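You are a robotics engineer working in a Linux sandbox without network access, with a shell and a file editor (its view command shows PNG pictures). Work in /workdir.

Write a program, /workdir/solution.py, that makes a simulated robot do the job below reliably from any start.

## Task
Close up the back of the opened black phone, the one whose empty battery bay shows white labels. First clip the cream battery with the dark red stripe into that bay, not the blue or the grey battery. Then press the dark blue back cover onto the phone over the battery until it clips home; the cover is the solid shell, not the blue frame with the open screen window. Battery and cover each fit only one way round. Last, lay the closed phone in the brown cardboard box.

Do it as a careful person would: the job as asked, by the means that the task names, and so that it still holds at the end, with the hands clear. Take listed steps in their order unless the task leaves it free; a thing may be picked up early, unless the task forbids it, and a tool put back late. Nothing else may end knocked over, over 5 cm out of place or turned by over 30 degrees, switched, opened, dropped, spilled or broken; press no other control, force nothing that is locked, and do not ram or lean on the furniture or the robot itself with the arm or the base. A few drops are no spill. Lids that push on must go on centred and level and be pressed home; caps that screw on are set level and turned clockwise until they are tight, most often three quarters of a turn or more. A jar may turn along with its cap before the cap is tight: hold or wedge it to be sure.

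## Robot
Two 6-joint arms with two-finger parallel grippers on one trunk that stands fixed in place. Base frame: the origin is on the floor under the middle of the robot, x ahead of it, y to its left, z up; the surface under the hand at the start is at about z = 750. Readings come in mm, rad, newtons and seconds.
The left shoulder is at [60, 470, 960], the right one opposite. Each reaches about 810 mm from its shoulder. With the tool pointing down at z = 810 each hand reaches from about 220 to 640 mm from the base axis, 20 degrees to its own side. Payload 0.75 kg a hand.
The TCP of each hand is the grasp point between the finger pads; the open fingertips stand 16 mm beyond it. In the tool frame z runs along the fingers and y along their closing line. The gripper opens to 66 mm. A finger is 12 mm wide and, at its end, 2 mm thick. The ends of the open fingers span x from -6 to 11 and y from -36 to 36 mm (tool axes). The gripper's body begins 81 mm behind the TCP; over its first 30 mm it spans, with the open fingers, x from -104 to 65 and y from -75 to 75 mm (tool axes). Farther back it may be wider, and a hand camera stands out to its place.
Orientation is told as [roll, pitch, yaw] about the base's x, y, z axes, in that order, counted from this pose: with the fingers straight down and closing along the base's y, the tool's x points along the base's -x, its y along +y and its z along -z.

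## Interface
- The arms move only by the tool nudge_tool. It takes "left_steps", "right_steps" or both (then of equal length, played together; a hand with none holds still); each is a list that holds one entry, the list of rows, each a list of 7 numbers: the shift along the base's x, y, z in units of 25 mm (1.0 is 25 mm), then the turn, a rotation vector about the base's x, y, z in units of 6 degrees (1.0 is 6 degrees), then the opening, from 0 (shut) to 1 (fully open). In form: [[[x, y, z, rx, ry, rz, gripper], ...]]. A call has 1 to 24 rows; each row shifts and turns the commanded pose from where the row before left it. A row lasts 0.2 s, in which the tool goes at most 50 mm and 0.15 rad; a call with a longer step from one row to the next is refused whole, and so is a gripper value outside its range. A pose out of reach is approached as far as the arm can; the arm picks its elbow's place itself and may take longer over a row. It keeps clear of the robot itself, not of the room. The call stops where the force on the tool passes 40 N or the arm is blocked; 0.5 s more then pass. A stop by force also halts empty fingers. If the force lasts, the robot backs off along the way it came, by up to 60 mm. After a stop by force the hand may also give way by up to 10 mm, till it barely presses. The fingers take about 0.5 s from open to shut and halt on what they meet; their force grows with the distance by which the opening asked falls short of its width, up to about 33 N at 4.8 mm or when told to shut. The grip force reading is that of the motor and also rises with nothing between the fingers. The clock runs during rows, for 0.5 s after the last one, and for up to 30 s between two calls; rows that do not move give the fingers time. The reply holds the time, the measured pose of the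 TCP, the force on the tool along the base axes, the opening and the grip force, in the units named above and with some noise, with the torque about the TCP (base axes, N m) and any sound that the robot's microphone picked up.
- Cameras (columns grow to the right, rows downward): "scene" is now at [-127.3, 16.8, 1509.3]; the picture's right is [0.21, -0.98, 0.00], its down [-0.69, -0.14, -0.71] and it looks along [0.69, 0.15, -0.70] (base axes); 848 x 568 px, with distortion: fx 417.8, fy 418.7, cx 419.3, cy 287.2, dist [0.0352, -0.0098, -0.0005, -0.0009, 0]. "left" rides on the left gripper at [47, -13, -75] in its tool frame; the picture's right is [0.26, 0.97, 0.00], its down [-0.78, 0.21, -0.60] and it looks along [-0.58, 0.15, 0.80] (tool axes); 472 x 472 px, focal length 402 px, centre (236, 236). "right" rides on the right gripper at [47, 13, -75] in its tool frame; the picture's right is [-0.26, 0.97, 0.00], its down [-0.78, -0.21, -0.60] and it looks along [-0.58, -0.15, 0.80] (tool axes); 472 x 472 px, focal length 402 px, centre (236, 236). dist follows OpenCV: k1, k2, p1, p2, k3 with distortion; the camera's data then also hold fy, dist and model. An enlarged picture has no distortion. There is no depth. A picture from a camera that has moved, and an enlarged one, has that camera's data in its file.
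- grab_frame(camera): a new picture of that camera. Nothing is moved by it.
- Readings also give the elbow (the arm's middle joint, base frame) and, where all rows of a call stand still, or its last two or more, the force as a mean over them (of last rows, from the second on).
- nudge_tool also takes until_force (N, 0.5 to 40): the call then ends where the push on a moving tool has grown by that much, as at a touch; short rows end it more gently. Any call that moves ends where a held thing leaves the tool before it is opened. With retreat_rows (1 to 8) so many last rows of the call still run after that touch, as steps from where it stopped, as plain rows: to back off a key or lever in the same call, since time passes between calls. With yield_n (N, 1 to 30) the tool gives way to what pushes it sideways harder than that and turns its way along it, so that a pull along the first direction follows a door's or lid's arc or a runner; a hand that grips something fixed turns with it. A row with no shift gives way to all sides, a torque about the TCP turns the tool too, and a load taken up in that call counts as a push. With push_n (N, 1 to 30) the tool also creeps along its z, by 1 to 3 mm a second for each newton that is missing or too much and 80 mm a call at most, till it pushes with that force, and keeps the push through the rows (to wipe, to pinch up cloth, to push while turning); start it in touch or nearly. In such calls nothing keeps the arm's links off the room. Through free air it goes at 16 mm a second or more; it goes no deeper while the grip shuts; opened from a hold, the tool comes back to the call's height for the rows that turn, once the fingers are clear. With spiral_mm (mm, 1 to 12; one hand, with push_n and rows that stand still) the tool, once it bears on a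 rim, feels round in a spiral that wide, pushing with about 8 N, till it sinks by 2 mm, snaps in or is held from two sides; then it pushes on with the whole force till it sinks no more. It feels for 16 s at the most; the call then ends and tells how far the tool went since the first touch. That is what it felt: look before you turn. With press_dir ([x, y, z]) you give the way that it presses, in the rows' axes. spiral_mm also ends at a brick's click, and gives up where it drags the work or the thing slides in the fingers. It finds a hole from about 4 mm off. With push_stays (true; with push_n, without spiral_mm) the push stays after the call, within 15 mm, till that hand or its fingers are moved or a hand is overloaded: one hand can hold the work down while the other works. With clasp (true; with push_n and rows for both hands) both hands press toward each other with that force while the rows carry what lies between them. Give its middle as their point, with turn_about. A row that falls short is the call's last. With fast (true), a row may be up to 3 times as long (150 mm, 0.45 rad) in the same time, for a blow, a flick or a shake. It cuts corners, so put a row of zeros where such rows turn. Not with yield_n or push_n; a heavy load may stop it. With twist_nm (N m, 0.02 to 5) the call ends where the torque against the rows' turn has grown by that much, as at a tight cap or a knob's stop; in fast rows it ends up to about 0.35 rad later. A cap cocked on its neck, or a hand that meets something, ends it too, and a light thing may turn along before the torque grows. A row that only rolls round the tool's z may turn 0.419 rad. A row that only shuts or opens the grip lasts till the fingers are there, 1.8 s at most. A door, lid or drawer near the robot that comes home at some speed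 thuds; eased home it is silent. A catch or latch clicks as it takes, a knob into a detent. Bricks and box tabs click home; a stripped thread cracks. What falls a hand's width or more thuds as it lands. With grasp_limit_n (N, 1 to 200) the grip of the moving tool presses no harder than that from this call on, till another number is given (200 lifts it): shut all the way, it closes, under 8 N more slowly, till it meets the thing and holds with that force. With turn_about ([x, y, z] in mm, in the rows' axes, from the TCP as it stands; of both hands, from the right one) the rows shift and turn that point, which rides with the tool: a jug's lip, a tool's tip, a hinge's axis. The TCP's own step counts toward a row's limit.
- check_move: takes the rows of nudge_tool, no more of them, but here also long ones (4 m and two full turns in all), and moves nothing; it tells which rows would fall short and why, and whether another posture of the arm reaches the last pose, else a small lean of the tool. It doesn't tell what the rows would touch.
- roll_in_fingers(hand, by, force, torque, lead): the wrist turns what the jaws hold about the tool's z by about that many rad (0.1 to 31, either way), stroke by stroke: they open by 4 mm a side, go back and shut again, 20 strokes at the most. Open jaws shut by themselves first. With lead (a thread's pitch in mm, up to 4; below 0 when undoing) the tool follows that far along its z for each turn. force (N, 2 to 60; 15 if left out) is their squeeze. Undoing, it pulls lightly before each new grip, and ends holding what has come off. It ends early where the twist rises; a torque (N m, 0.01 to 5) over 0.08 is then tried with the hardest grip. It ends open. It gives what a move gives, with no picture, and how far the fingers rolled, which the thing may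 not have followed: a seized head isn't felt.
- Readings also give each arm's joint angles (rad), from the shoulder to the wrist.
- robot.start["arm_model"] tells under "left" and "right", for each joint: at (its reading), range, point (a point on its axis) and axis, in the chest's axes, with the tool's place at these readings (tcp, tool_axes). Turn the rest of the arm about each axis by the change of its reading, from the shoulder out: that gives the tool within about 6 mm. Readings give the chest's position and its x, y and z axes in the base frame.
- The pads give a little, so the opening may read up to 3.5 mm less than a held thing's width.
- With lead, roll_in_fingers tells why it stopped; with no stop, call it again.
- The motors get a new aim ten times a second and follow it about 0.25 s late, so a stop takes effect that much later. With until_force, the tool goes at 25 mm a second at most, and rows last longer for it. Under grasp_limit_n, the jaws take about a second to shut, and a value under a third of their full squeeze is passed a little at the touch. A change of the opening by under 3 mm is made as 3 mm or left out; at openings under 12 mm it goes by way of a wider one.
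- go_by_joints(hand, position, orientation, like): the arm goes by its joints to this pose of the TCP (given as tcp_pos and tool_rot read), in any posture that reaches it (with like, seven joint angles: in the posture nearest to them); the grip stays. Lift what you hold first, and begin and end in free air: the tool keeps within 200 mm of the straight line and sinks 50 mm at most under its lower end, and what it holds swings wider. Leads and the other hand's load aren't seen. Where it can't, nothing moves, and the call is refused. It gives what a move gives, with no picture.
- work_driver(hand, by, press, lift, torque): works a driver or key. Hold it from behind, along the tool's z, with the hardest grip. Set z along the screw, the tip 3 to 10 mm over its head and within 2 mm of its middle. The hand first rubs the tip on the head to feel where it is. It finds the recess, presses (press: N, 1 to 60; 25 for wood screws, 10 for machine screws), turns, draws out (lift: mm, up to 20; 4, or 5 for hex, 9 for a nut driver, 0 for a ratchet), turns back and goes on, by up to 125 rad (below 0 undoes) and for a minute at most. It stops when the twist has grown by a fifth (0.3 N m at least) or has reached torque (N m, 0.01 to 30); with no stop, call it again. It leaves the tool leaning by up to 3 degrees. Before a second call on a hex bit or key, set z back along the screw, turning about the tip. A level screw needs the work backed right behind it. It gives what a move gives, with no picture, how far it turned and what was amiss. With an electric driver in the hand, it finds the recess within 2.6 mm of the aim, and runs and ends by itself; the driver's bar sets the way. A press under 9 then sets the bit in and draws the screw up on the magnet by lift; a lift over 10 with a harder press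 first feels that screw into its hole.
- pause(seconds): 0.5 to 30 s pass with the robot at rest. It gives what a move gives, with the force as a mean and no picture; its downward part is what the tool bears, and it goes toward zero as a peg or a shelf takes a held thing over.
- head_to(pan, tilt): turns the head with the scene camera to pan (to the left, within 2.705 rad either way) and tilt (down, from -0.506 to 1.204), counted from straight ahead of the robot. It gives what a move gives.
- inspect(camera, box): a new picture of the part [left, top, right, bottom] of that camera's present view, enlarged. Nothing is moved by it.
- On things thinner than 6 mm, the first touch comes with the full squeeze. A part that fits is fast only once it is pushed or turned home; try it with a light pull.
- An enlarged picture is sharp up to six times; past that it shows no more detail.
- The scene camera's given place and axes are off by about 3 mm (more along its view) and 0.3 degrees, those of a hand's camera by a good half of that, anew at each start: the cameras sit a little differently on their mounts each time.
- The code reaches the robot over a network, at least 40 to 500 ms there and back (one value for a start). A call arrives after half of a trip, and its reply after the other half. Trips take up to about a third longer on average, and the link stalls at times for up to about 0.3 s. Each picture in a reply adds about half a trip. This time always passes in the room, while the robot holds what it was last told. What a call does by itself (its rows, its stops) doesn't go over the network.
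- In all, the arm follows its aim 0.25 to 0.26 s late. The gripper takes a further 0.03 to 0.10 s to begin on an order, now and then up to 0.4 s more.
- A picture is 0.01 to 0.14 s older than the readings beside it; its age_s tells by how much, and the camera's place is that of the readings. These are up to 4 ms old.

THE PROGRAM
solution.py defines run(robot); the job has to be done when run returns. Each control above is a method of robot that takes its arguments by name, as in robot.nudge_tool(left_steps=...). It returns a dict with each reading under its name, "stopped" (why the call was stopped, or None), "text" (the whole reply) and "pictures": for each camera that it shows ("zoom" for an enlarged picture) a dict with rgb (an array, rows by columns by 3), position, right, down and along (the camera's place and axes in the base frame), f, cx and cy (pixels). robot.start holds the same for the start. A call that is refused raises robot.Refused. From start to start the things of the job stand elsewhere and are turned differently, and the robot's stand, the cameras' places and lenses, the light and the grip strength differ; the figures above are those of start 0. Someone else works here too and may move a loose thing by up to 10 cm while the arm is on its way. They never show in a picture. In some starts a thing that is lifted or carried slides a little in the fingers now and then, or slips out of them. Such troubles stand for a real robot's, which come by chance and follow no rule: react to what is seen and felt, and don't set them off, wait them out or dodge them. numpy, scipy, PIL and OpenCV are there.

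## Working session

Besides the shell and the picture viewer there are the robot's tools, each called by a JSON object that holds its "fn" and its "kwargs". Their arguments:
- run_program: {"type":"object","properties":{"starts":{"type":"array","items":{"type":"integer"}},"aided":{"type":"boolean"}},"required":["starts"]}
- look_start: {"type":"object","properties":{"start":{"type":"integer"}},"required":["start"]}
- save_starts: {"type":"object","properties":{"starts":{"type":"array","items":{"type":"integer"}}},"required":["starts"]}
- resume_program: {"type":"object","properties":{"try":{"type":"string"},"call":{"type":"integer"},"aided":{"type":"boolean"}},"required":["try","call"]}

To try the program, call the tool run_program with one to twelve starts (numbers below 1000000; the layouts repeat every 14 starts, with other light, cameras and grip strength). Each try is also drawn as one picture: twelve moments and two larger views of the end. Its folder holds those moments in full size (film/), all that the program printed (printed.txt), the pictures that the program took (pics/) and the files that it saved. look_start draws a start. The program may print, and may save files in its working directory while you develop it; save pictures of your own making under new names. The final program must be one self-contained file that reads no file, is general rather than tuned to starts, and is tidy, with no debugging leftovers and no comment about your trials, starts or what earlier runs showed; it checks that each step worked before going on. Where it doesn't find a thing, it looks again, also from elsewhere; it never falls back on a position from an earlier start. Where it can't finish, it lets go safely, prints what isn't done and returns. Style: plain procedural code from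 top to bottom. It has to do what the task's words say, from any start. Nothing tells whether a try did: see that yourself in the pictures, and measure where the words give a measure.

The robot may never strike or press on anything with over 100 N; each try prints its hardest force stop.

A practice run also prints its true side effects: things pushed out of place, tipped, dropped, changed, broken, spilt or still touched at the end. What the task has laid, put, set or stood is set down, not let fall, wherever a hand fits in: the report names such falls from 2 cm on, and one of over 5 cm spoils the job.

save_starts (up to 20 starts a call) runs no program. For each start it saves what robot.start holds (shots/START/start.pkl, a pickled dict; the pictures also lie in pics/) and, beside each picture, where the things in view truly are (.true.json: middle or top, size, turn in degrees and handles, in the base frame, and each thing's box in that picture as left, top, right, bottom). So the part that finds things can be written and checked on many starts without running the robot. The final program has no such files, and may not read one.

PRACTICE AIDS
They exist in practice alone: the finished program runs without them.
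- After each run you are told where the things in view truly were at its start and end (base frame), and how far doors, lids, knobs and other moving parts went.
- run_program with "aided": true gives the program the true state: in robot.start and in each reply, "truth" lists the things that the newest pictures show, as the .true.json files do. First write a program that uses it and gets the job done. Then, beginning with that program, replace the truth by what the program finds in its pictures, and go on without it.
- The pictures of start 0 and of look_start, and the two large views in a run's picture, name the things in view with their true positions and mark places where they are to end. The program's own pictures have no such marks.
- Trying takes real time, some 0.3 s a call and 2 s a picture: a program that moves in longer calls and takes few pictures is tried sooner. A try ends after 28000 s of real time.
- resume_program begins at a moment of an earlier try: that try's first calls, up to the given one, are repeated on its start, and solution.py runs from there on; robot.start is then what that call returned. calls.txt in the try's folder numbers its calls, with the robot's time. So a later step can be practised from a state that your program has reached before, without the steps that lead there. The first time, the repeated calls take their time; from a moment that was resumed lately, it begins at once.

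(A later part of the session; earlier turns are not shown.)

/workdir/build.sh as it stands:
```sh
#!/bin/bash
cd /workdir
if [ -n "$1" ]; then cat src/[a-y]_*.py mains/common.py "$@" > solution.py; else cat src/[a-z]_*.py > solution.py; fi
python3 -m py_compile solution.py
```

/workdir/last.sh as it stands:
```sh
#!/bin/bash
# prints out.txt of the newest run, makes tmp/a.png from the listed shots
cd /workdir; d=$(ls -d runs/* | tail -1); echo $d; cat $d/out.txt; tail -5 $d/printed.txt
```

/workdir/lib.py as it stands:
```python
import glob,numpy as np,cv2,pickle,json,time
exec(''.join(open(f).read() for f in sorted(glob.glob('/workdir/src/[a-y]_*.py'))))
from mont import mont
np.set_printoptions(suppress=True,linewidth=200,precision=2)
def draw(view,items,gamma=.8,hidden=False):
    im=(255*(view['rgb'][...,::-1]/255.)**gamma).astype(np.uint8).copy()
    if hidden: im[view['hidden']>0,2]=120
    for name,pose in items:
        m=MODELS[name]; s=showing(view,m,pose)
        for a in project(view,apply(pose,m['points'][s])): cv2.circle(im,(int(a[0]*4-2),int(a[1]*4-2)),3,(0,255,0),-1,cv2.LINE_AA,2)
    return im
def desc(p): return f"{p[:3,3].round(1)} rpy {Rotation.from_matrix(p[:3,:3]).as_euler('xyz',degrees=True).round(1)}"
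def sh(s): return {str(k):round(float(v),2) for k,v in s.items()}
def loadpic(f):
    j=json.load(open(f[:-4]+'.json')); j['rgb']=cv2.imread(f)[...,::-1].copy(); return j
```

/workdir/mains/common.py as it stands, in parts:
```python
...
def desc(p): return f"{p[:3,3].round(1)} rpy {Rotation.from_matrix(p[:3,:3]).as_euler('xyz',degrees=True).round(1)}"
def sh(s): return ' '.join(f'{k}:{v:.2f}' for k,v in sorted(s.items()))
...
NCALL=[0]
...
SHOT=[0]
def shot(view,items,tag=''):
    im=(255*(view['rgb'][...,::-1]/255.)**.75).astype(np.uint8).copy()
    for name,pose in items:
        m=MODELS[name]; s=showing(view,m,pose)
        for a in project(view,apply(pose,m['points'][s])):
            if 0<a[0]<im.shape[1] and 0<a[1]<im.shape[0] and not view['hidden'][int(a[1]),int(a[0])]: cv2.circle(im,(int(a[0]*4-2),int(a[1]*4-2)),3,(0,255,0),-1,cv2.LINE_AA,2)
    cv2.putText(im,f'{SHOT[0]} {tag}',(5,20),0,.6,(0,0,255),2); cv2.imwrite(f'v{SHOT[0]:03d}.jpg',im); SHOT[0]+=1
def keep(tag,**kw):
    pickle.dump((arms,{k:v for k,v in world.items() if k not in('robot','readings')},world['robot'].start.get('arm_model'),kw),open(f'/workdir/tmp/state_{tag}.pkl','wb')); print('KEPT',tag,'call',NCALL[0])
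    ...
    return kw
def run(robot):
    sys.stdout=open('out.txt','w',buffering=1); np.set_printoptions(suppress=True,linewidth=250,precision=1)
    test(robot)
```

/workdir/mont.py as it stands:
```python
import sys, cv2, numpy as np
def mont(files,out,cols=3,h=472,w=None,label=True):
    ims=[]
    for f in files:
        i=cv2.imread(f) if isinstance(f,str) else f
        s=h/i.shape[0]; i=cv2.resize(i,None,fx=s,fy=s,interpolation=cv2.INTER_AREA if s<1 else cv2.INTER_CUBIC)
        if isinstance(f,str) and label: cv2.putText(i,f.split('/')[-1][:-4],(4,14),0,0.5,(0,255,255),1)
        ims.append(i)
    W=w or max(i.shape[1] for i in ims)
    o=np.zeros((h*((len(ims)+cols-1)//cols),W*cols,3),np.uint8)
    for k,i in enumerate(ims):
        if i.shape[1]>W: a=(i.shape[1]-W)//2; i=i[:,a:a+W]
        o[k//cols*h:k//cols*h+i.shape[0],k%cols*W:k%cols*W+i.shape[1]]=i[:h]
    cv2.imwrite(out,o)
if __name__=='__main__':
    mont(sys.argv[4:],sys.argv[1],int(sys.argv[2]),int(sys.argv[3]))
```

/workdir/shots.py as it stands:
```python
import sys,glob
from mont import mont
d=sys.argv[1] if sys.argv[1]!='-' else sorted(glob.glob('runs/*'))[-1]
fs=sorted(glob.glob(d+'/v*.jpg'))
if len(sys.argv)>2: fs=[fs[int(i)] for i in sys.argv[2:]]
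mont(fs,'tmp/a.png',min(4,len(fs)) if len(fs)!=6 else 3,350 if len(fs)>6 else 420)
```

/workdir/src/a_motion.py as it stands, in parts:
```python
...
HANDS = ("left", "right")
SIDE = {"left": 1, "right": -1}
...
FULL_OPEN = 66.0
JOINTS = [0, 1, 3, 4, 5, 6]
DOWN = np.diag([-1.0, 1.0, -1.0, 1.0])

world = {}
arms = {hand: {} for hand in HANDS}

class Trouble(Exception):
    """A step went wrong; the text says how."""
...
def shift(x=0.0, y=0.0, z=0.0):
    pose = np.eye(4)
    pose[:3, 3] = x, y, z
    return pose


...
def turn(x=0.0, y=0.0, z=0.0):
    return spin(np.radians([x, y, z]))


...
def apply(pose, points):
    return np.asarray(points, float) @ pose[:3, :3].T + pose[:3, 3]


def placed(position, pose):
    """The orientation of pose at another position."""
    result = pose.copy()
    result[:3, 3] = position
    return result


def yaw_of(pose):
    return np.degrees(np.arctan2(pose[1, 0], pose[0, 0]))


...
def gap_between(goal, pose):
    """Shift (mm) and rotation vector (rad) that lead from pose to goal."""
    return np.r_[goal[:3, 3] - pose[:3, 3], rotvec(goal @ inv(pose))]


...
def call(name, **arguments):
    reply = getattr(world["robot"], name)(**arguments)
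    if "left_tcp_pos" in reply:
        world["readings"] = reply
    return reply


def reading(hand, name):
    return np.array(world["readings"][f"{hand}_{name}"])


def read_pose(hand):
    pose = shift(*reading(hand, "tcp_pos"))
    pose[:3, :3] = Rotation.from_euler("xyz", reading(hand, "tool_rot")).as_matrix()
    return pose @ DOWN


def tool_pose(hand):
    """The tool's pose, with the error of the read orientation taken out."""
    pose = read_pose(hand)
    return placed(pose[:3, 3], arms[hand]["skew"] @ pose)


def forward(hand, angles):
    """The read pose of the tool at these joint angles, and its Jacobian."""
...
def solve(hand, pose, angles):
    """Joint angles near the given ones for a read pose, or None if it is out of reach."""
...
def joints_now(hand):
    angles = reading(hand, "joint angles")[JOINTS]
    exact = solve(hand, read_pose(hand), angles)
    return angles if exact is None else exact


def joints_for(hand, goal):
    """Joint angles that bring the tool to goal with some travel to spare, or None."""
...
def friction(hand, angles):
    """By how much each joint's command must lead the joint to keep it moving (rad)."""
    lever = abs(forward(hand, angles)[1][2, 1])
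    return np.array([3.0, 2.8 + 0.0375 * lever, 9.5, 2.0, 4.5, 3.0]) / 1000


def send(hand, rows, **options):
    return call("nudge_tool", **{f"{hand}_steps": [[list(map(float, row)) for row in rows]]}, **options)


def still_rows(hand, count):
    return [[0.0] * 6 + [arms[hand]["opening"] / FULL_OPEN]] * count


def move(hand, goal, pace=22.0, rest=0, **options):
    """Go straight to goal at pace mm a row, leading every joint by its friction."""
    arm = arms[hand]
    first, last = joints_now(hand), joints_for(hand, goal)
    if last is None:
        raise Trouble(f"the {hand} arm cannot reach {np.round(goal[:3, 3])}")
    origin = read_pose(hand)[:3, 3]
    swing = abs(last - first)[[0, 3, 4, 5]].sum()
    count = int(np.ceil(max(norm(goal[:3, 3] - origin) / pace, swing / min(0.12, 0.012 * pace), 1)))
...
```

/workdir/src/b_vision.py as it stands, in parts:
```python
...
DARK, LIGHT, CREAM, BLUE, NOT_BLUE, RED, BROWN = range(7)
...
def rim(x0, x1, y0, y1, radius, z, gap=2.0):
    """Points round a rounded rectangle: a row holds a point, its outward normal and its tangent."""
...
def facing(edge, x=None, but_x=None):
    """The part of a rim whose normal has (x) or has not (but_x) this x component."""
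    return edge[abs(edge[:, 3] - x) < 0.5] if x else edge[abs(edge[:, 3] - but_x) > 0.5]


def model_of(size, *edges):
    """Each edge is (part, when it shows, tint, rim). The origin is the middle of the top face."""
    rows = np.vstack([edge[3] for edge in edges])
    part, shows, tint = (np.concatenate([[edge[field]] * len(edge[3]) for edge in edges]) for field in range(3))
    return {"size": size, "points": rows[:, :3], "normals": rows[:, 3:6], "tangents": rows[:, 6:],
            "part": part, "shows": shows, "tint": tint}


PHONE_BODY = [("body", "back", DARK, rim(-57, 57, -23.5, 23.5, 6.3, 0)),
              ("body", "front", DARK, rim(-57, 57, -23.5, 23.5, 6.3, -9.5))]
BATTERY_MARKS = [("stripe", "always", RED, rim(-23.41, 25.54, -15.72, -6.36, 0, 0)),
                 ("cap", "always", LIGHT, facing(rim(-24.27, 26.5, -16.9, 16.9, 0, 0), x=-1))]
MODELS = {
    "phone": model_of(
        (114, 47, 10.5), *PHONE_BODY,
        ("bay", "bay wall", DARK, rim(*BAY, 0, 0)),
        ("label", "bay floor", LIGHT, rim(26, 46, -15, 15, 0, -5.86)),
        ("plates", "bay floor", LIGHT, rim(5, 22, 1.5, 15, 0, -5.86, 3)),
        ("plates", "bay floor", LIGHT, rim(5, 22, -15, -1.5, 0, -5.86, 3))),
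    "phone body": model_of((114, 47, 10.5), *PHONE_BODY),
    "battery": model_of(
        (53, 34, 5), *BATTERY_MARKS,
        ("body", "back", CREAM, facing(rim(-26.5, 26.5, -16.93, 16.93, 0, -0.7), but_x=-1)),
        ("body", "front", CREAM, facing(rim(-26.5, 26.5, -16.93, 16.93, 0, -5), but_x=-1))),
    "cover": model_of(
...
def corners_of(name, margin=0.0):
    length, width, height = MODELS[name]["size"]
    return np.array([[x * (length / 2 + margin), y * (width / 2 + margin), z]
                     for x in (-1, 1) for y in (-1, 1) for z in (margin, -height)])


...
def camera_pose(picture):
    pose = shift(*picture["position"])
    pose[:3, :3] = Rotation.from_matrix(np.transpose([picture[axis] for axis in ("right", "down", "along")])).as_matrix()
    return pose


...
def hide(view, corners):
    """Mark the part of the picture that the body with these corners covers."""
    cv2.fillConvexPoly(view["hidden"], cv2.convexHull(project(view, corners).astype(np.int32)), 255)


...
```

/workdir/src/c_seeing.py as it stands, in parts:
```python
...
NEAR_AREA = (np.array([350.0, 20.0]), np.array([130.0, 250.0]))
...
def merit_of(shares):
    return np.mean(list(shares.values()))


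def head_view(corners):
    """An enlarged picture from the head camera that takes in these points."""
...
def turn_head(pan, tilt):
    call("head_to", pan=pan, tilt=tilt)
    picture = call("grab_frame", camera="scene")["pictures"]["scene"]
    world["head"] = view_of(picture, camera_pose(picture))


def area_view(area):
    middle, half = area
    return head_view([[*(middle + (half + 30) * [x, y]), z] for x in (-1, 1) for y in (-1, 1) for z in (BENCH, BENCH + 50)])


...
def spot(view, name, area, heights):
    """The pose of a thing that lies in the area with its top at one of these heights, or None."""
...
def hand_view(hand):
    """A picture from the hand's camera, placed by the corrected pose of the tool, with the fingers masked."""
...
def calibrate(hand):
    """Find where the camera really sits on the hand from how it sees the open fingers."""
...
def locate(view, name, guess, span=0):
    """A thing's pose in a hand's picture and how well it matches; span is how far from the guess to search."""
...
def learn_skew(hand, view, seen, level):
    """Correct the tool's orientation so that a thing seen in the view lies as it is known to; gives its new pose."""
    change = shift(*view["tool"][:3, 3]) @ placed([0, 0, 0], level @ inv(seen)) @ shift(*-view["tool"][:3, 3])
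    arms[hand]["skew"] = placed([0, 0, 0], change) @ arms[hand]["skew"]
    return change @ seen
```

```bash
cd /workdir
python3 - <<'EOF'
s=open('src/a_motion.py').read()
old=s[s.index('def move('):]
new='''def rows_between(hand, commands):
    """Rows that lead the commanded pose through these joint angles."""
    poses = [forward(hand, angles)[0] for angles in commands]
    rows = []
    for before, after in zip(poses, poses[1:]):
        step = gap_between(after, before)
        pieces = int(np.ceil(max(norm(step[:3]) / 48, norm(step[3:]) / 0.145, 1)))
        rows += [[*step[:3] / 25 / pieces, *np.degrees(step[3:]) / 6 / pieces, arms[hand]["opening"] / FULL_OPEN]] * pieces
    return rows


def play(hand, rows):
    for index in range(0, len(rows), 24):
        stopped = send(hand, rows[index:index + 24])["stopped"]
        if stopped:
            arms[hand]["lead"] = np.zeros(6)
            raise Trouble(f"the {hand} arm was stopped: {stopped}")


def move(hand, goal, pace=22.0):
    """Go straight to goal at pace mm a row, leading every joint by its friction."""
    arm = arms[hand]
    first, last = joints_now(hand), joints_for(hand, goal)
    if last is None:
        raise Trouble(f"the {hand} arm cannot reach {np.round(goal[:3, 3])}")
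    origin = read_pose(hand)[:3, 3]
    swing = abs(last - first)[[0, 3, 4, 5]].sum()
    count = int(np.ceil(max(norm(goal[:3, 3] - origin) / pace, swing / min(0.13, 0.012 * pace), 2)))
    width = friction(hand, last)
    lead, dragged = arm["lead"], first
    commands = [first + lead]
    for part in np.arange(1, count + 1) / count:
        between = first + part * (last - first)
        angles = solve(hand, placed(origin + part * (goal[:3, 3] - origin), forward(hand, between)[0]), between)
        angles = between if angles is None else angles
        way = angles - dragged
        moving = abs(way) > np.where(way * lead > 0, 0.0006, SLACK)
        lead = np.where(moving, np.sign(way) * width, np.clip(lead, -width, width))
        dragged = np.where(moving, angles, dragged)
        commands.append(angles + lead)
    play(hand, rows_between(hand, commands) + still_rows(hand, 1))
    reached = joints_now(hand)
    arm["lead"] = np.where(abs(reached - first) > 0.012, lead, np.clip(last + lead - reached, -width, width))


def bear_down(hand, newtons):
    """Add about this much downward push. Only shoulder and elbow take part, so that the tip does not wander."""
    arm, first = arms[hand], joints_now(hand)
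    push = -forward(hand, first)[1][2] * newtons * GIVE
    play(hand, rows_between(hand, [first + arm["lead"] + push * part for part in (0, 0.4, 0.8, 1)]) + still_rows(hand, 2))
    arm["lead"] = arm["lead"] + push - (joints_now(hand) - first)
    return reading(hand, "contact_force")[2]
'''
s=s.replace(old,new)
s=s.replace('''DOWN = np.diag([-1.0, 1.0, -1.0, 1.0])
''','''DOWN = np.diag([-1.0, 1.0, -1.0, 1.0])
SLACK = np.array([0.8, 2.0, 3.0, 1.5, 3.0, 2.0]) / 1000   # a joint is not turned back for less than this (rad)
GIVE = np.array([0, 5.4, 3.8, 0, 0, 0]) / 1e6             # rad per N mm of shoulder and elbow
''')
s=s.replace('''    if "left_tcp_pos" in reply:
        world["readings"] = reply
    return reply''','''    if "left_tcp_pos" in reply:
        world["readings"] = reply
    world["snaps"] += "snap" in str(reply.get("heard", ""))
    return reply''').replace("world = {}\n",'world = {"snaps": 0}\n')
s=s.replace("return np.array([3.0, 2.8 + 0.0375 * lever, 9.5, 2.0, 4.5, 3.0]) / 1000","return np.array([3.0, 2.8 + 0.0375 * lever, 8.0, 2.0, 3.5, 2.5]) / 1000")
open('src/a_motion.py','w').write(s)

s=open('src/b_vision.py').read()
s=s.replace('''BATTERY_MARKS = [("stripe", "always", RED, rim(-23.41, 25.54, -15.72, -6.36, 0, 0)),
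                 ("cap", "always", LIGHT, facing(rim(-24.27, 26.5, -16.9, 16.9, 0, 0), x=-1))]
''','''BATTERY_MARKS = [("stripe", "always", RED, rim(-23.41, 25.54, -15.72, -6.36, 0, 0)),
                 ("cap", "always", LIGHT, facing(rim(-24.27, 26.5, -16.9, 16.9, 0, 0), x=-1))]
BATTERY_HOME = shift(22, 0, -0.6)
COVER_HOME = shift(0, 0, 1.5)
''')
s=s.replace('''    "phone body": model_of((114, 47, 10.5), *PHONE_BODY),
''','''    "phone body": model_of((114, 47, 10.5), *PHONE_BODY),
    "loaded phone": model_of(
        (114, 47, 10.5), *PHONE_BODY,
        *[(part, shows, tint, rows + np.r_[BATTERY_HOME[:3, 3], np.zeros(6)]) for part, shows, tint, rows in BATTERY_MARKS]),
''')
open('src/b_vision.py','w').write(s)
EOF
cat > src/d_handling.py <<'EOF'


# ---------------------------------------------------------------- handling

def grip_at(x, depth, turned=False, lean=0.0):
    """The tool's pose in a thing's frame, with the fingertips astride it at x and depth mm under its top."""
    return shift(x, 0, -depth) @ turn(z=180 * turned) @ turn(y=lean) @ shift(3.2, 0, 16.4) @ DOWN


def level(pose):
    return placed(pose[:3, 3], turn(z=yaw_of(pose)))


def outward(hand, pose):
    way = pose[:2, 3] - [60, 470 * SIDE[hand]]
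    return way / norm(way)


def before(hand, goal, height):
    """A pose on the slanting way down to goal, along which no joint has to turn back."""
    x, y = outward(hand, goal)
    return shift(*height * np.array([-0.35 * x - 0.2 * y * SIDE[hand], -0.35 * y + 0.2 * x * SIDE[hand], 1])) @ goal


def set_opening(hand, opening):
    arms[hand]["opening"] = opening
    play(hand, still_rows(hand, 2))


def rise(hand, height, pace=10.0):
    move(hand, shift(z=height) @ tool_pose(hand), pace)


def park(hand):
    move(hand, shift(250, SIDE[hand] * 330, 960) @ DOWN, 35)


def begin(robot):
    world.update(robot=robot, readings=robot.start)
    for hand in HANDS:
        mount = inv(read_pose(hand)) @ camera_pose(robot.start["pictures"][hand])
        arms[hand].update({"skew": np.eye(4), "lead": np.zeros(6), "opening": FULL_OPEN, "given mount": mount, "mount": mount})
    for hand in HANDS:
        park(hand)
    turn_head(0.0, 1.0)
    for hand in HANDS:
        calibrate(hand)


def look(hand, name, guess, span=0, held=None, least=0.6):
    """Where the hand's camera sees a thing, and the view; held is the name and grip of what blocks the view."""
    view = hand_view(hand)
    if held:
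        hide(view, apply(view["tool"] @ held[1], corners_of(held[0], 1.0)))
    pose, shares = locate(view, name, guess, span)
    note(view, name, pose, shares)
    if merit_of(shares) < least:
        raise Trouble(f"the {name} is not where the {hand} hand expects it")
    return pose, view


def pick_up(hand, name, pose, grip, opening, tolerance, flat=True):
    """Take a thing that lies about at pose; gives its pose in the tool's frame and where it lay."""
    set_opening(hand, opening)
    move(hand, before(hand, pose @ grip, 45), 30)
    seen, view = look(hand, name, pose, 20)
    pose = learn_skew(hand, view, seen, level(pose)) if flat else seen
    for _ in range(5):
        for height in (22, 9, 0):
            move(hand, before(hand, pose @ grip, height), 5)
            pose, view = look(hand, name, pose)
        miss = (inv(pose) @ view["tool"] @ inv(grip))[:3, 3]
        log("miss", miss)
        if np.all(abs(miss) < tolerance):
            break
        rise(hand, 30)
    else:
        raise Trouble(f"the fingers do not come to the right place at the {name}")
    set_opening(hand, 0)
    if abs(reading(hand, "opening") + 1 - MODELS[name]["size"][1]) > 3.5:
        raise Trouble(f"the fingers missed the {name}")
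    rise(hand, 22, 6)
    return in_hand(hand, name, inv(grip)), pose


def in_hand(hand, name, held):
    """Measure anew how a thing sits in the fingers."""
    if reading(hand, "opening") < MODELS[name]["size"][1] - 5:
        raise Trouble(f"the {name} has slipped out of the fingers")
    pose, view = look(hand, name, tool_pose(hand) @ held)
    return inv(view["tool"]) @ pose


def press(hand, most, step=4.0, until_snap=False):
    """Bear down until the push reads most newtons, or something snaps; tells whether it did."""
    snaps = world["snaps"]
    for _ in range(25):
        push = bear_down(hand, step)
        log("press", reading(hand, "contact_force"), tool_pose(hand)[:3, 3])
        if push >= most or norm(reading(hand, "contact_force")) > 35 or (until_snap and world["snaps"] > snaps):
            break
    return world["snaps"] > snaps


def leaning(phone, corner, own_corner, tilt, offset):
    """Pose of a part, tilted by (roll, pitch), whose own corner lies at offset from a corner of the phone."""
    return phone @ shift(*np.add(corner, offset)) @ turn(*tilt) @ shift(*np.negative(own_corner))


def note(*arguments):
    pass


def log(*arguments):
    pass
EOF
python3 - <<'EOF'
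s=open('/workdir/mains/common.py').read()
s=s.replace("def run(robot):","""def note(view,name,pose,shares):
    print(f'  [{SHOT[0]}] #{NCALL[0]}',name,desc(pose),sh(shares)); shot(view,[(name,pose)],name)
def log(*a): print('  ',*a)
def run(robot):""")
open('/workdir/mains/common.py','w').write(s)
EOF
cat > mains/flow1.py <<'EOF'
def test(robot):
    begin(robot)
    v=area_view(NEAR_AREA)
    phone=spot(v,'phone',NEAR_AREA,[760.5]); bat=spot(v,'battery',NEAR_AREA,[790]); cover=spot(v,'cover',NEAR_AREA,[784])
    print(desc(phone),desc(bat),desc(cover))
    place=shift(270,(bat[1,3]+cover[1,3])/2,760.5)@turn(z=-90)
    h='right'
    grip=grip_at(0,6,turned=False)
    held,lay=pick_up(h,'phone',phone,grip,60,(5,2.5,2))
    print('held',desc(held@grip) )
    goal=placed([*place[:2,3],lay[2,3]],place)@inv(held)
    move(h,before(h,goal,22),15)
    held=in_hand(h,'phone',held)
    move(h,before(h,goal,3),5); press(h,8,3)
    set_opening(h,60); rise(h,30)
    phone,_=look(h,'phone',place,15)
    rise(h,30)
    grip=grip_at(0,2.8,turned=True)
    held,lay=pick_up(h,'battery',bat,grip,50,(3,1.5,.8))
    print('held',desc(inv(held)@inv(grip)))
    s=1
    pose=lambda off,tilt=(-4*s,-5):leaning(phone,(-5,17.5*s,0),(-26.5,17*s,-5),tilt,off)@inv(held)
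    move(h,before(h,pose((4,-2.5*s,0)),35),20)
    held=in_hand(h,'battery',held)
    phone,_=look(h,'phone body',phone,15,('battery',held))
    keep('bat',phone=phone,held=held,cover=cover)
    print('heard',world['snaps'])
    for up in (20,8):
        move(h,before(h,pose((4,-2.5*s,0)),up),5)
        phone,v=look(h,'phone body',phone,0,('battery',held))
    def rel(tag):
        nonlocal held
        held=in_hand(h,'battery',held)
        p,v=look(h,'phone body',phone,0,('battery',held),0)
        b=inv(p)@v['tool']@held
        print(tag,'corner',apply(b,[-26.5,17*s,-5])-[-5,17.5*s,0],desc(b),'phone moved',desc(inv(phone)@p),reading(h,'contact_force'))
    h0=held
    for off in ((4,-2.5*s,-3),(4,1.5*s,-3.5),(-2,1.5*s,-4)):
        held_=held; held=h0; g=pose(off); held=held_
        move(h,g,3); rel(off)
    set_opening(h,44); rise(h,22,6)
    phone,_=look(h,'loaded phone',phone,8)
    b,_=look(h,'battery',phone@BATTERY_HOME,0,None,0); print('battery in phone',desc(inv(phone)@b))
    set_opening(h,14)
    g=phone@grip_at(22,0.6,True)
    move(h,before(h,g,3),5); print('snap',press(h,22,4,True)); rise(h,25)
    set_opening(h,66); phone,_=look(h,'loaded phone',phone,8)
    rise(h,40); park(h)
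    keep('cov',phone=phone,cover=cover)
EOF
./build.sh mains/flow1.py
```

```text
(no output)
```

{"fn": "run_program", "kwargs": {"starts": [3]}}

```text
start 3: the program crashed; ended at 59 s after 42 calls; force stops 0; side effects: battery tipped; picture: runs/016_start3/film.png
truly, at the start (base frame, mm): opened keypad phone middle [313.0, 17.0, 756.0], turned 64.0 degrees; box for repaired phones top [581.0, -29.0, 752.0], turned 102.0 degrees; hot air station plug middle [460.0, 350.0, 783.0], turned 90.0 degrees; phone back cover middle [350.0, 150.0, 781.0], turned 90.0 degrees; cream phone battery middle [350.0, -100.0, 788.0], turned 90.0 degrees; grey phone battery middle [495.0, 200.0, 753.0], turned 172.0 degrees; solder wire spool middle [366.0, 150.0, 763.0], turned 90.0 degrees; small transformer middle [354.0, -101.0, 767.0], turned 90.0 degrees; hot air station flex middle [463.0, 118.0, 757.0]; hot air heat knob middle [419.0, -252.0, 808.0], turned to -0.0 degrees (shut -120.0, open 120.0); blue phone battery middle [555.0, 175.0, 753.0], turned -160.0 degrees; charging hub plug middle [460.0, 447.0, 783.0], turned 90.0 degrees; cream socket adaptor middle [689.0, 233.0, 841.0], turned 80.0 degrees; hot air switch middle [424.0, -295.0, 807.0], turned to 12.0 degrees (shut 12.0, open -12.0); hot air station middle [495.0, -266.0, 817.0], turned -90.0 degrees; steel power unit middle [680.0, 311.0, 786.0], turned 107.0 degrees
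truly, at the end (base frame, mm): opened keypad phone middle [273.0, 31.0, 756.0], turned 0.0 degrees; box for repaired phones top [581.0, -29.0, 752.0], turned 102.0 degrees; cream phone battery middle [353.0, -63.0, 767.0], turned 97.0 degrees; small transformer middle [355.0, -101.0, 767.0], turned 90.0 degrees; hot air heat knob middle [419.0, -252.0, 808.0], turned to -0.0 degrees (shut -120.0, open 120.0); phone back cover middle [350.0, 150.0, 781.0], turned 90.0 degrees; solder wire spool middle [366.0, 150.0, 763.0], turned 90.0 degrees; hot air station flex middle [463.0, 118.0, 757.0]; green flux lid middle [280.0, 480.0, 771.0], turned 90.0 degrees; hot air switch middle [424.0, -295.0, 807.0], turned to 12.0 degrees (shut 12.0, open -12.0); hot air handpiece middle [534.0, -188.0, 795.0], turned -180.0 degrees; hot air cradle middle [543.0, -188.0, 780.0], turned 90.0 degrees; flux jar middle [280.0, 480.0, 762.0], turned 90.0 degrees; hot air station middle [495.0, -266.0, 817.0], turned -90.0 degrees; box for repaired phones middle [581.0, -29.0, 780.0], turned 102.0 degrees; hot air station plug middle [460.0, 350.0, 783.0], turned 90.0 degrees
truly, parts that move: hot air heat knob turns from -120 (shut) to 120 (open) degrees: -0 at the start, -0 to -0 on the way, -0 at the end; hot air switch turns from 12 (shut) to -12 (open) degrees: 12 at the start, 12 to 12 on the way, 12 at the end
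Traceback (most recent call last):
  File "solution.py", line 691, in run
    test(robot)
    ~~~~^^^^^^^
  File "solution.py", line 714, in test
    move(h,before(h,pose((4,-2.5*s,0)),35),20)
    ~~~~^^^^^^^^^^^^^^^^^^^^^^^^^^^^^^^^^^^^^^
  File "solution.py", line 201, in move
    play(hand, rows_between(hand, commands) + still_rows(hand, 1))
    ~~~~^^^^^^^^^^^^^^^^^^^^^^^^^^^^^^^^^^^^^^^^^^^^^^^^^^^^^^^^^^
  File "solution.py", line 177, in play
    raise Trouble(f"the {hand} arm was stopped: {stopped}")
<run_path>.Trouble: the right arm was stopped: stopped in row 6 (right hand): the held thing left the tool; the commanded pose is now the measured one
```

```bash
cd /workdir && ./last.sh
```

```text
runs/016_start3
[315.5  28.8 762.1] rpy [  0.2  -0.8 -26.4] [353.6 -89.2 790.4] rpy [ 0.  -0.5 -0.1] [353.3 162.5 785.9] rpy [ 0.5 -1.  -0.4]
  [0] #10 phone [313.4  23.2 759.5] rpy [ -0.1  -1.4 -28.3] bay:1.00 body:1.00 label:1.00 plates:1.00
  [1] #12 phone [311.6  22.7 759.8] rpy [ -0.    0.2 -26.4] bay:1.00 body:1.00 label:1.00 plates:1.00
  [2] #14 phone [311.6  22.6 759.6] rpy [ -0.2   0.3 -26.4] bay:1.00 body:0.95 label:1.00 plates:1.00
  [3] #16 phone [311.5  22.5 759.6] rpy [ -0.1   0.4 -26.4] bay:1.00 body:0.89 label:1.00 plates:1.00
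   miss [-0.7  0.9  1.3]
  [4] #19 phone [310.6  23.2 780.7] rpy [ -0.3   0.4 -26.3] bay:1.00 body:1.00 label:1.00 plates:1.00
held [-0.7  0.   1.3] rpy [ 0.2 -0.1 -0.1]
  [5] #21 phone [270.4  27.1 781.8] rpy [  1.3  -1.6 -89.9] bay:0.91 body:1.00 label:1.00 plates:1.00
   press [ -4.8 -11.4   5.1] [271.1  34.  771.5]
   press [2.3 6.  9.3] [271.1  34.  771.2]
  [6] #27 phone [272.1  38.1 759.6] rpy [ -0.9   1.3 -90.2] bay:1.00 body:1.00 label:0.92 plates:1.00
  [7] #32 battery [350.9 -94.5 790. ] rpy [ 0.4 -1.1 -0. ] body:1.00 cap:1.00 stripe:1.00
  [8] #34 battery [350.  -95.1 789. ] rpy [ 0.4  0.7 -0.1] body:1.00 cap:1.00 stripe:1.00
  [9] #36 battery [350.2 -95.2 789.4] rpy [ 0.4  0.7 -0. ] body:1.00 cap:1.00 stripe:1.00
  [10] #38 battery [350.  -95.4 789.2] rpy [0.4 0.8 0. ] body:1.00 cap:1.00 stripe:1.00
   miss [1.2 0.4 0.2]
  [11] #41 battery [350.5 -92.3 811.8] rpy [1.8 0.8 0. ] body:0.82 cap:1.00 stripe:1.00
held [ 1.2 -0.  -0.2] rpy [-0.8 -0.3 -0.2]
   # 42 58.9 stopped in row 6 (right hand): the held thing left the tool; the commanded pose is now the measured one ['stopped in row 6 (right hand): the held thing left the tool; the commanded pose is now the measured one']
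    play(hand, rows_between(hand, commands) + still_rows(hand, 1))
    ~~~~^^^^^^^^^^^^^^^^^^^^^^^^^^^^^^^^^^^^^^^^^^^^^^^^^^^^^^^^^^
  File "solution.py", line 177, in play
    raise Trouble(f"the {hand} arm was stopped: {stopped}")
<run_path>.Trouble: the right arm was stopped: stopped in row 6 (right hand): the held thing left the tool; the commanded pose is now the measured one
```

```bash
cd /workdir && ls runs/016_start3/film runs/016_start3/pics | tr '\n' ' '; python3 - <<'EOF'
from mont import mont
import glob
d='runs/016_start3'
f=sorted(glob.glob(d+'/film/*'))
mont([d+'/v010.jpg',d+'/v011.jpg']+f[-3:],'tmp/a.png',3,400)
EOF
```

```text
runs/016_start3/film: 00_0s.png 01_6s.png 02_6s.png 03_13s.png 04_18s.png 05_25s.png 06_31s.png 07_36s.png 08_43s.png 09_50s.png 10_56s.png 11_59s.png  runs/016_start3/pics: 000_left.json 000_left.png 000_right.json 000_right.png 000_scene.json 000_scene.png 005_scene.json 005_scene.png 006_left.json 006_left.png 007_right.json 007_right.png 008_zoom.json 008_zoom.png 012_right.json 012_right.png 014_right.json 014_right.png 016_right.json 016_right.png 019_right.json 019_right.png 022_right.json 022_right.png 025_right.json 025_right.png 032_right.json 032_right.png 039_right.json 039_right.png 042_right.json 042_right.png 044_right.json 044_right.png 046_right.json 046_right.png 050_right.json 050_right.png 
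```

View /workdir/tmp/a.png

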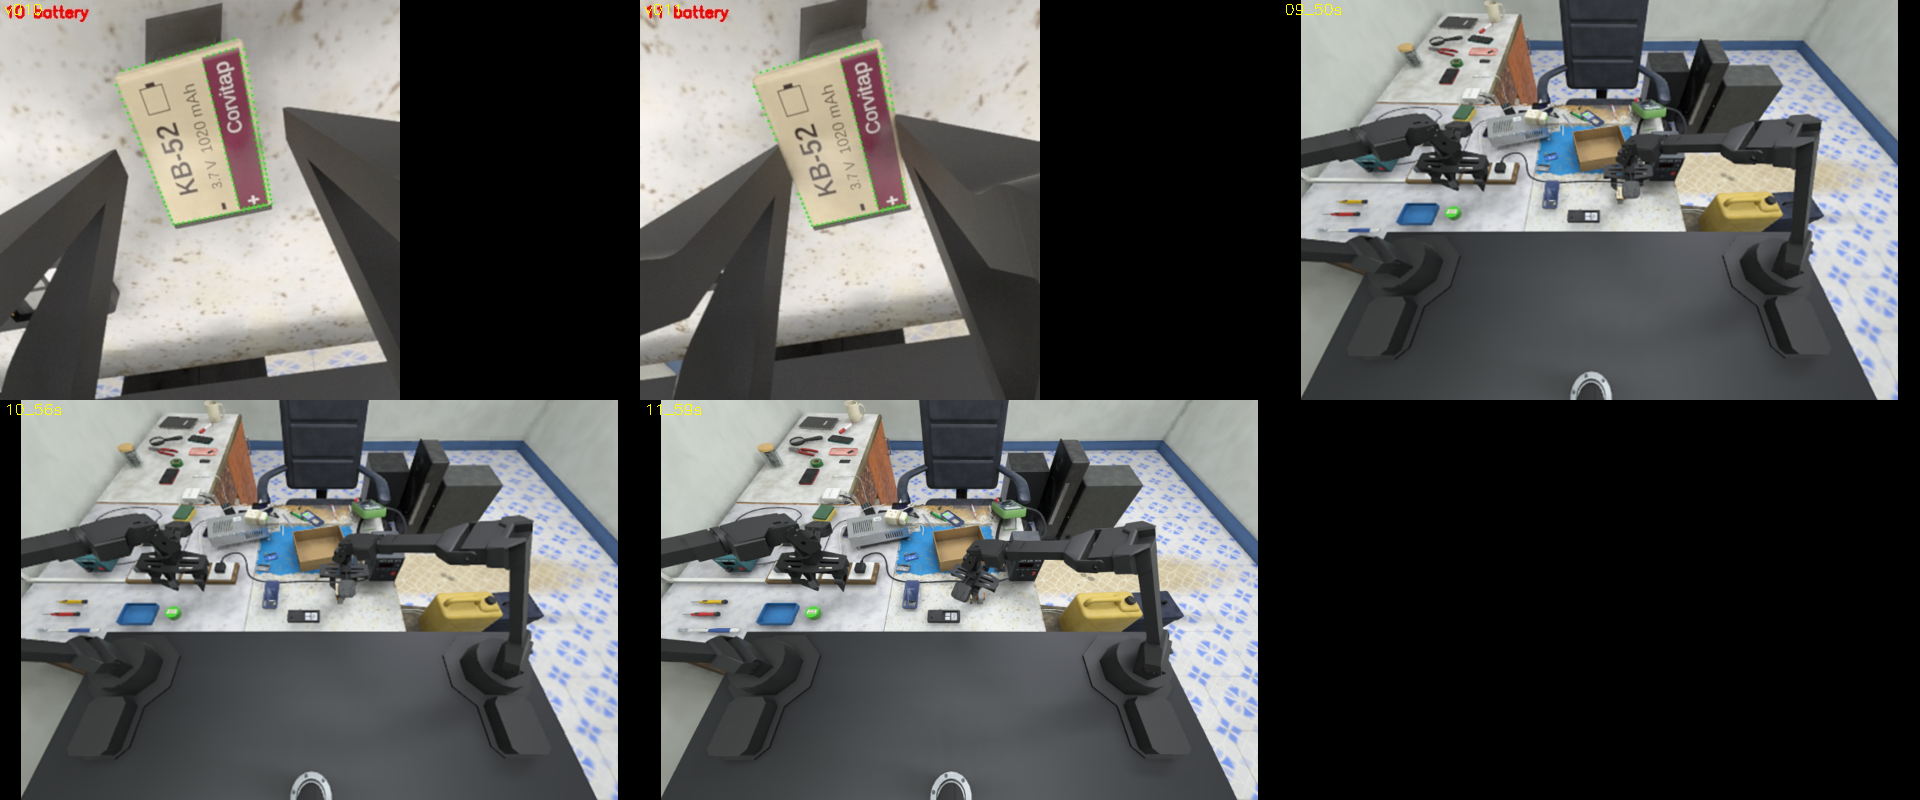

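```bash
cd /workdir && tail -8 runs/016_start3/calls.txt | tr '\n' ';'; cat > mains/peek.py <<'EOF'
def test(robot):
    world.update(robot=robot,readings=robot.start)
    for h in HANDS: arms[h].update(skew=np.eye(4),lead=np.zeros(6),opening=66.)
    print(reading('right','opening'),desc(tool_pose('right')))
    for h in HANDS:
        set_opening(h,66); rise(h,40); park(h)
    turn_head(0,1.)
    v=head_view([[250,-150,750],[250,100,750],[420,0,790]]); shot(v,[])
EOF
./build.sh mains/peek.py
```

```text
35 52.0 s nudge_tool;36 52.1 s grab_frame;37 53.4 s nudge_tool;38 53.5 s grab_frame;39 54.8 s nudge_tool;40 56.4 s nudge_tool;41 56.6 s grab_frame;42 58.9 s nudge_tool;
```

{"fn": "resume_program", "kwargs": {"try": "016_start3", "call": 42}}

```text
start 3: the program ran to its end; ended at 72 s after 9 calls; force stops 0; side effects: battery tipped; picture: runs/017_start3/film.png
truly, at the start (base frame, mm): opened keypad phone middle [313.0, 17.0, 756.0], turned 64.0 degrees; box for repaired phones top [581.0, -29.0, 752.0], turned 102.0 degrees; hot air station plug middle [460.0, 350.0, 783.0], turned 90.0 degrees; phone back cover middle [350.0, 150.0, 781.0], turned 90.0 degrees; cream phone battery middle [350.0, -100.0, 788.0], turned 90.0 degrees; grey phone battery middle [495.0, 200.0, 753.0], turned 172.0 degrees; solder wire spool middle [366.0, 150.0, 763.0], turned 90.0 degrees; small transformer middle [354.0, -101.0, 767.0], turned 90.0 degrees; hot air station flex middle [463.0, 118.0, 757.0]; hot air heat knob middle [419.0, -252.0, 808.0], turned to -0.0 degrees (shut -120.0, open 120.0); blue phone battery middle [555.0, 175.0, 753.0], turned -160.0 degrees; charging hub plug middle [460.0, 447.0, 783.0], turned 90.0 degrees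; cream socket adaptor middle [689.0, 233.0, 841.0], turned 80.0 degrees; hot air switch middle [424.0, -295.0, 807.0], turned to 12.0 degrees (shut 12.0, open -12.0); hot air station middle [495.0, -266.0, 817.0], turned -90.0 degrees; steel power unit middle [680.0, 311.0, 786.0], turned 107.0 degrees
truly, at the end (base frame, mm): opened keypad phone middle [273.0, 31.0, 756.0], turned 0.0 degrees; box for repaired phones top [581.0, -29.0, 752.0], turned 102.0 degrees; green flux lid middle [280.0, 480.0, 771.0], turned 90.0 degrees; hot air switch middle [424.0, -295.0, 807.0], turned to 12.0 degrees (shut 12.0, open -12.0); hot air heat knob middle [419.0, -252.0, 808.0], turned to -0.0 degrees (shut -120.0, open 120.0); flux jar middle [280.0, 480.0, 762.0], turned 90.0 degrees; hot air station plug middle [460.0, 350.0, 783.0], turned 90.0 degrees; phone back cover middle [350.0, 150.0, 781.0], turned 90.0 degrees; solder wire spool middle [366.0, 150.0, 763.0], turned 90.0 degrees; charging hub plug middle [460.0, 447.0, 783.0], turned 90.0 degrees; hot air station middle [495.0, -266.0, 817.0], turned -90.0 degrees; small transformer middle [355.0, -101.0, 767.0], turned 90.0 degrees; parts tray middle [280.0, 600.0, 759.0], turned 90.0 degrees; grey phone battery middle [495.0, 200.0, 753.0], turned 172.0 degrees; cream phone battery middle [353.0, -62.0, 767.0], turned 97.0 degrees; hot air station flex middle [463.0, 118.0, 757.0]
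truly, parts that move: hot air heat knob turns from -120 (shut) to 120 (open) degrees: -0 at the start, -0 to -0 on the way, -0 at the end; hot air switch turns from 12 (shut) to -12 (open) degrees: 12 at the start, 12 to 12 on the way, 12 at the end
```

```bash
cd /workdir && ./last.sh; python3 shots.py -
```

```text
runs/017_start3
0.0 [323.7 -67.  819.7] rpy [178.6  -1.  -29.9]
```

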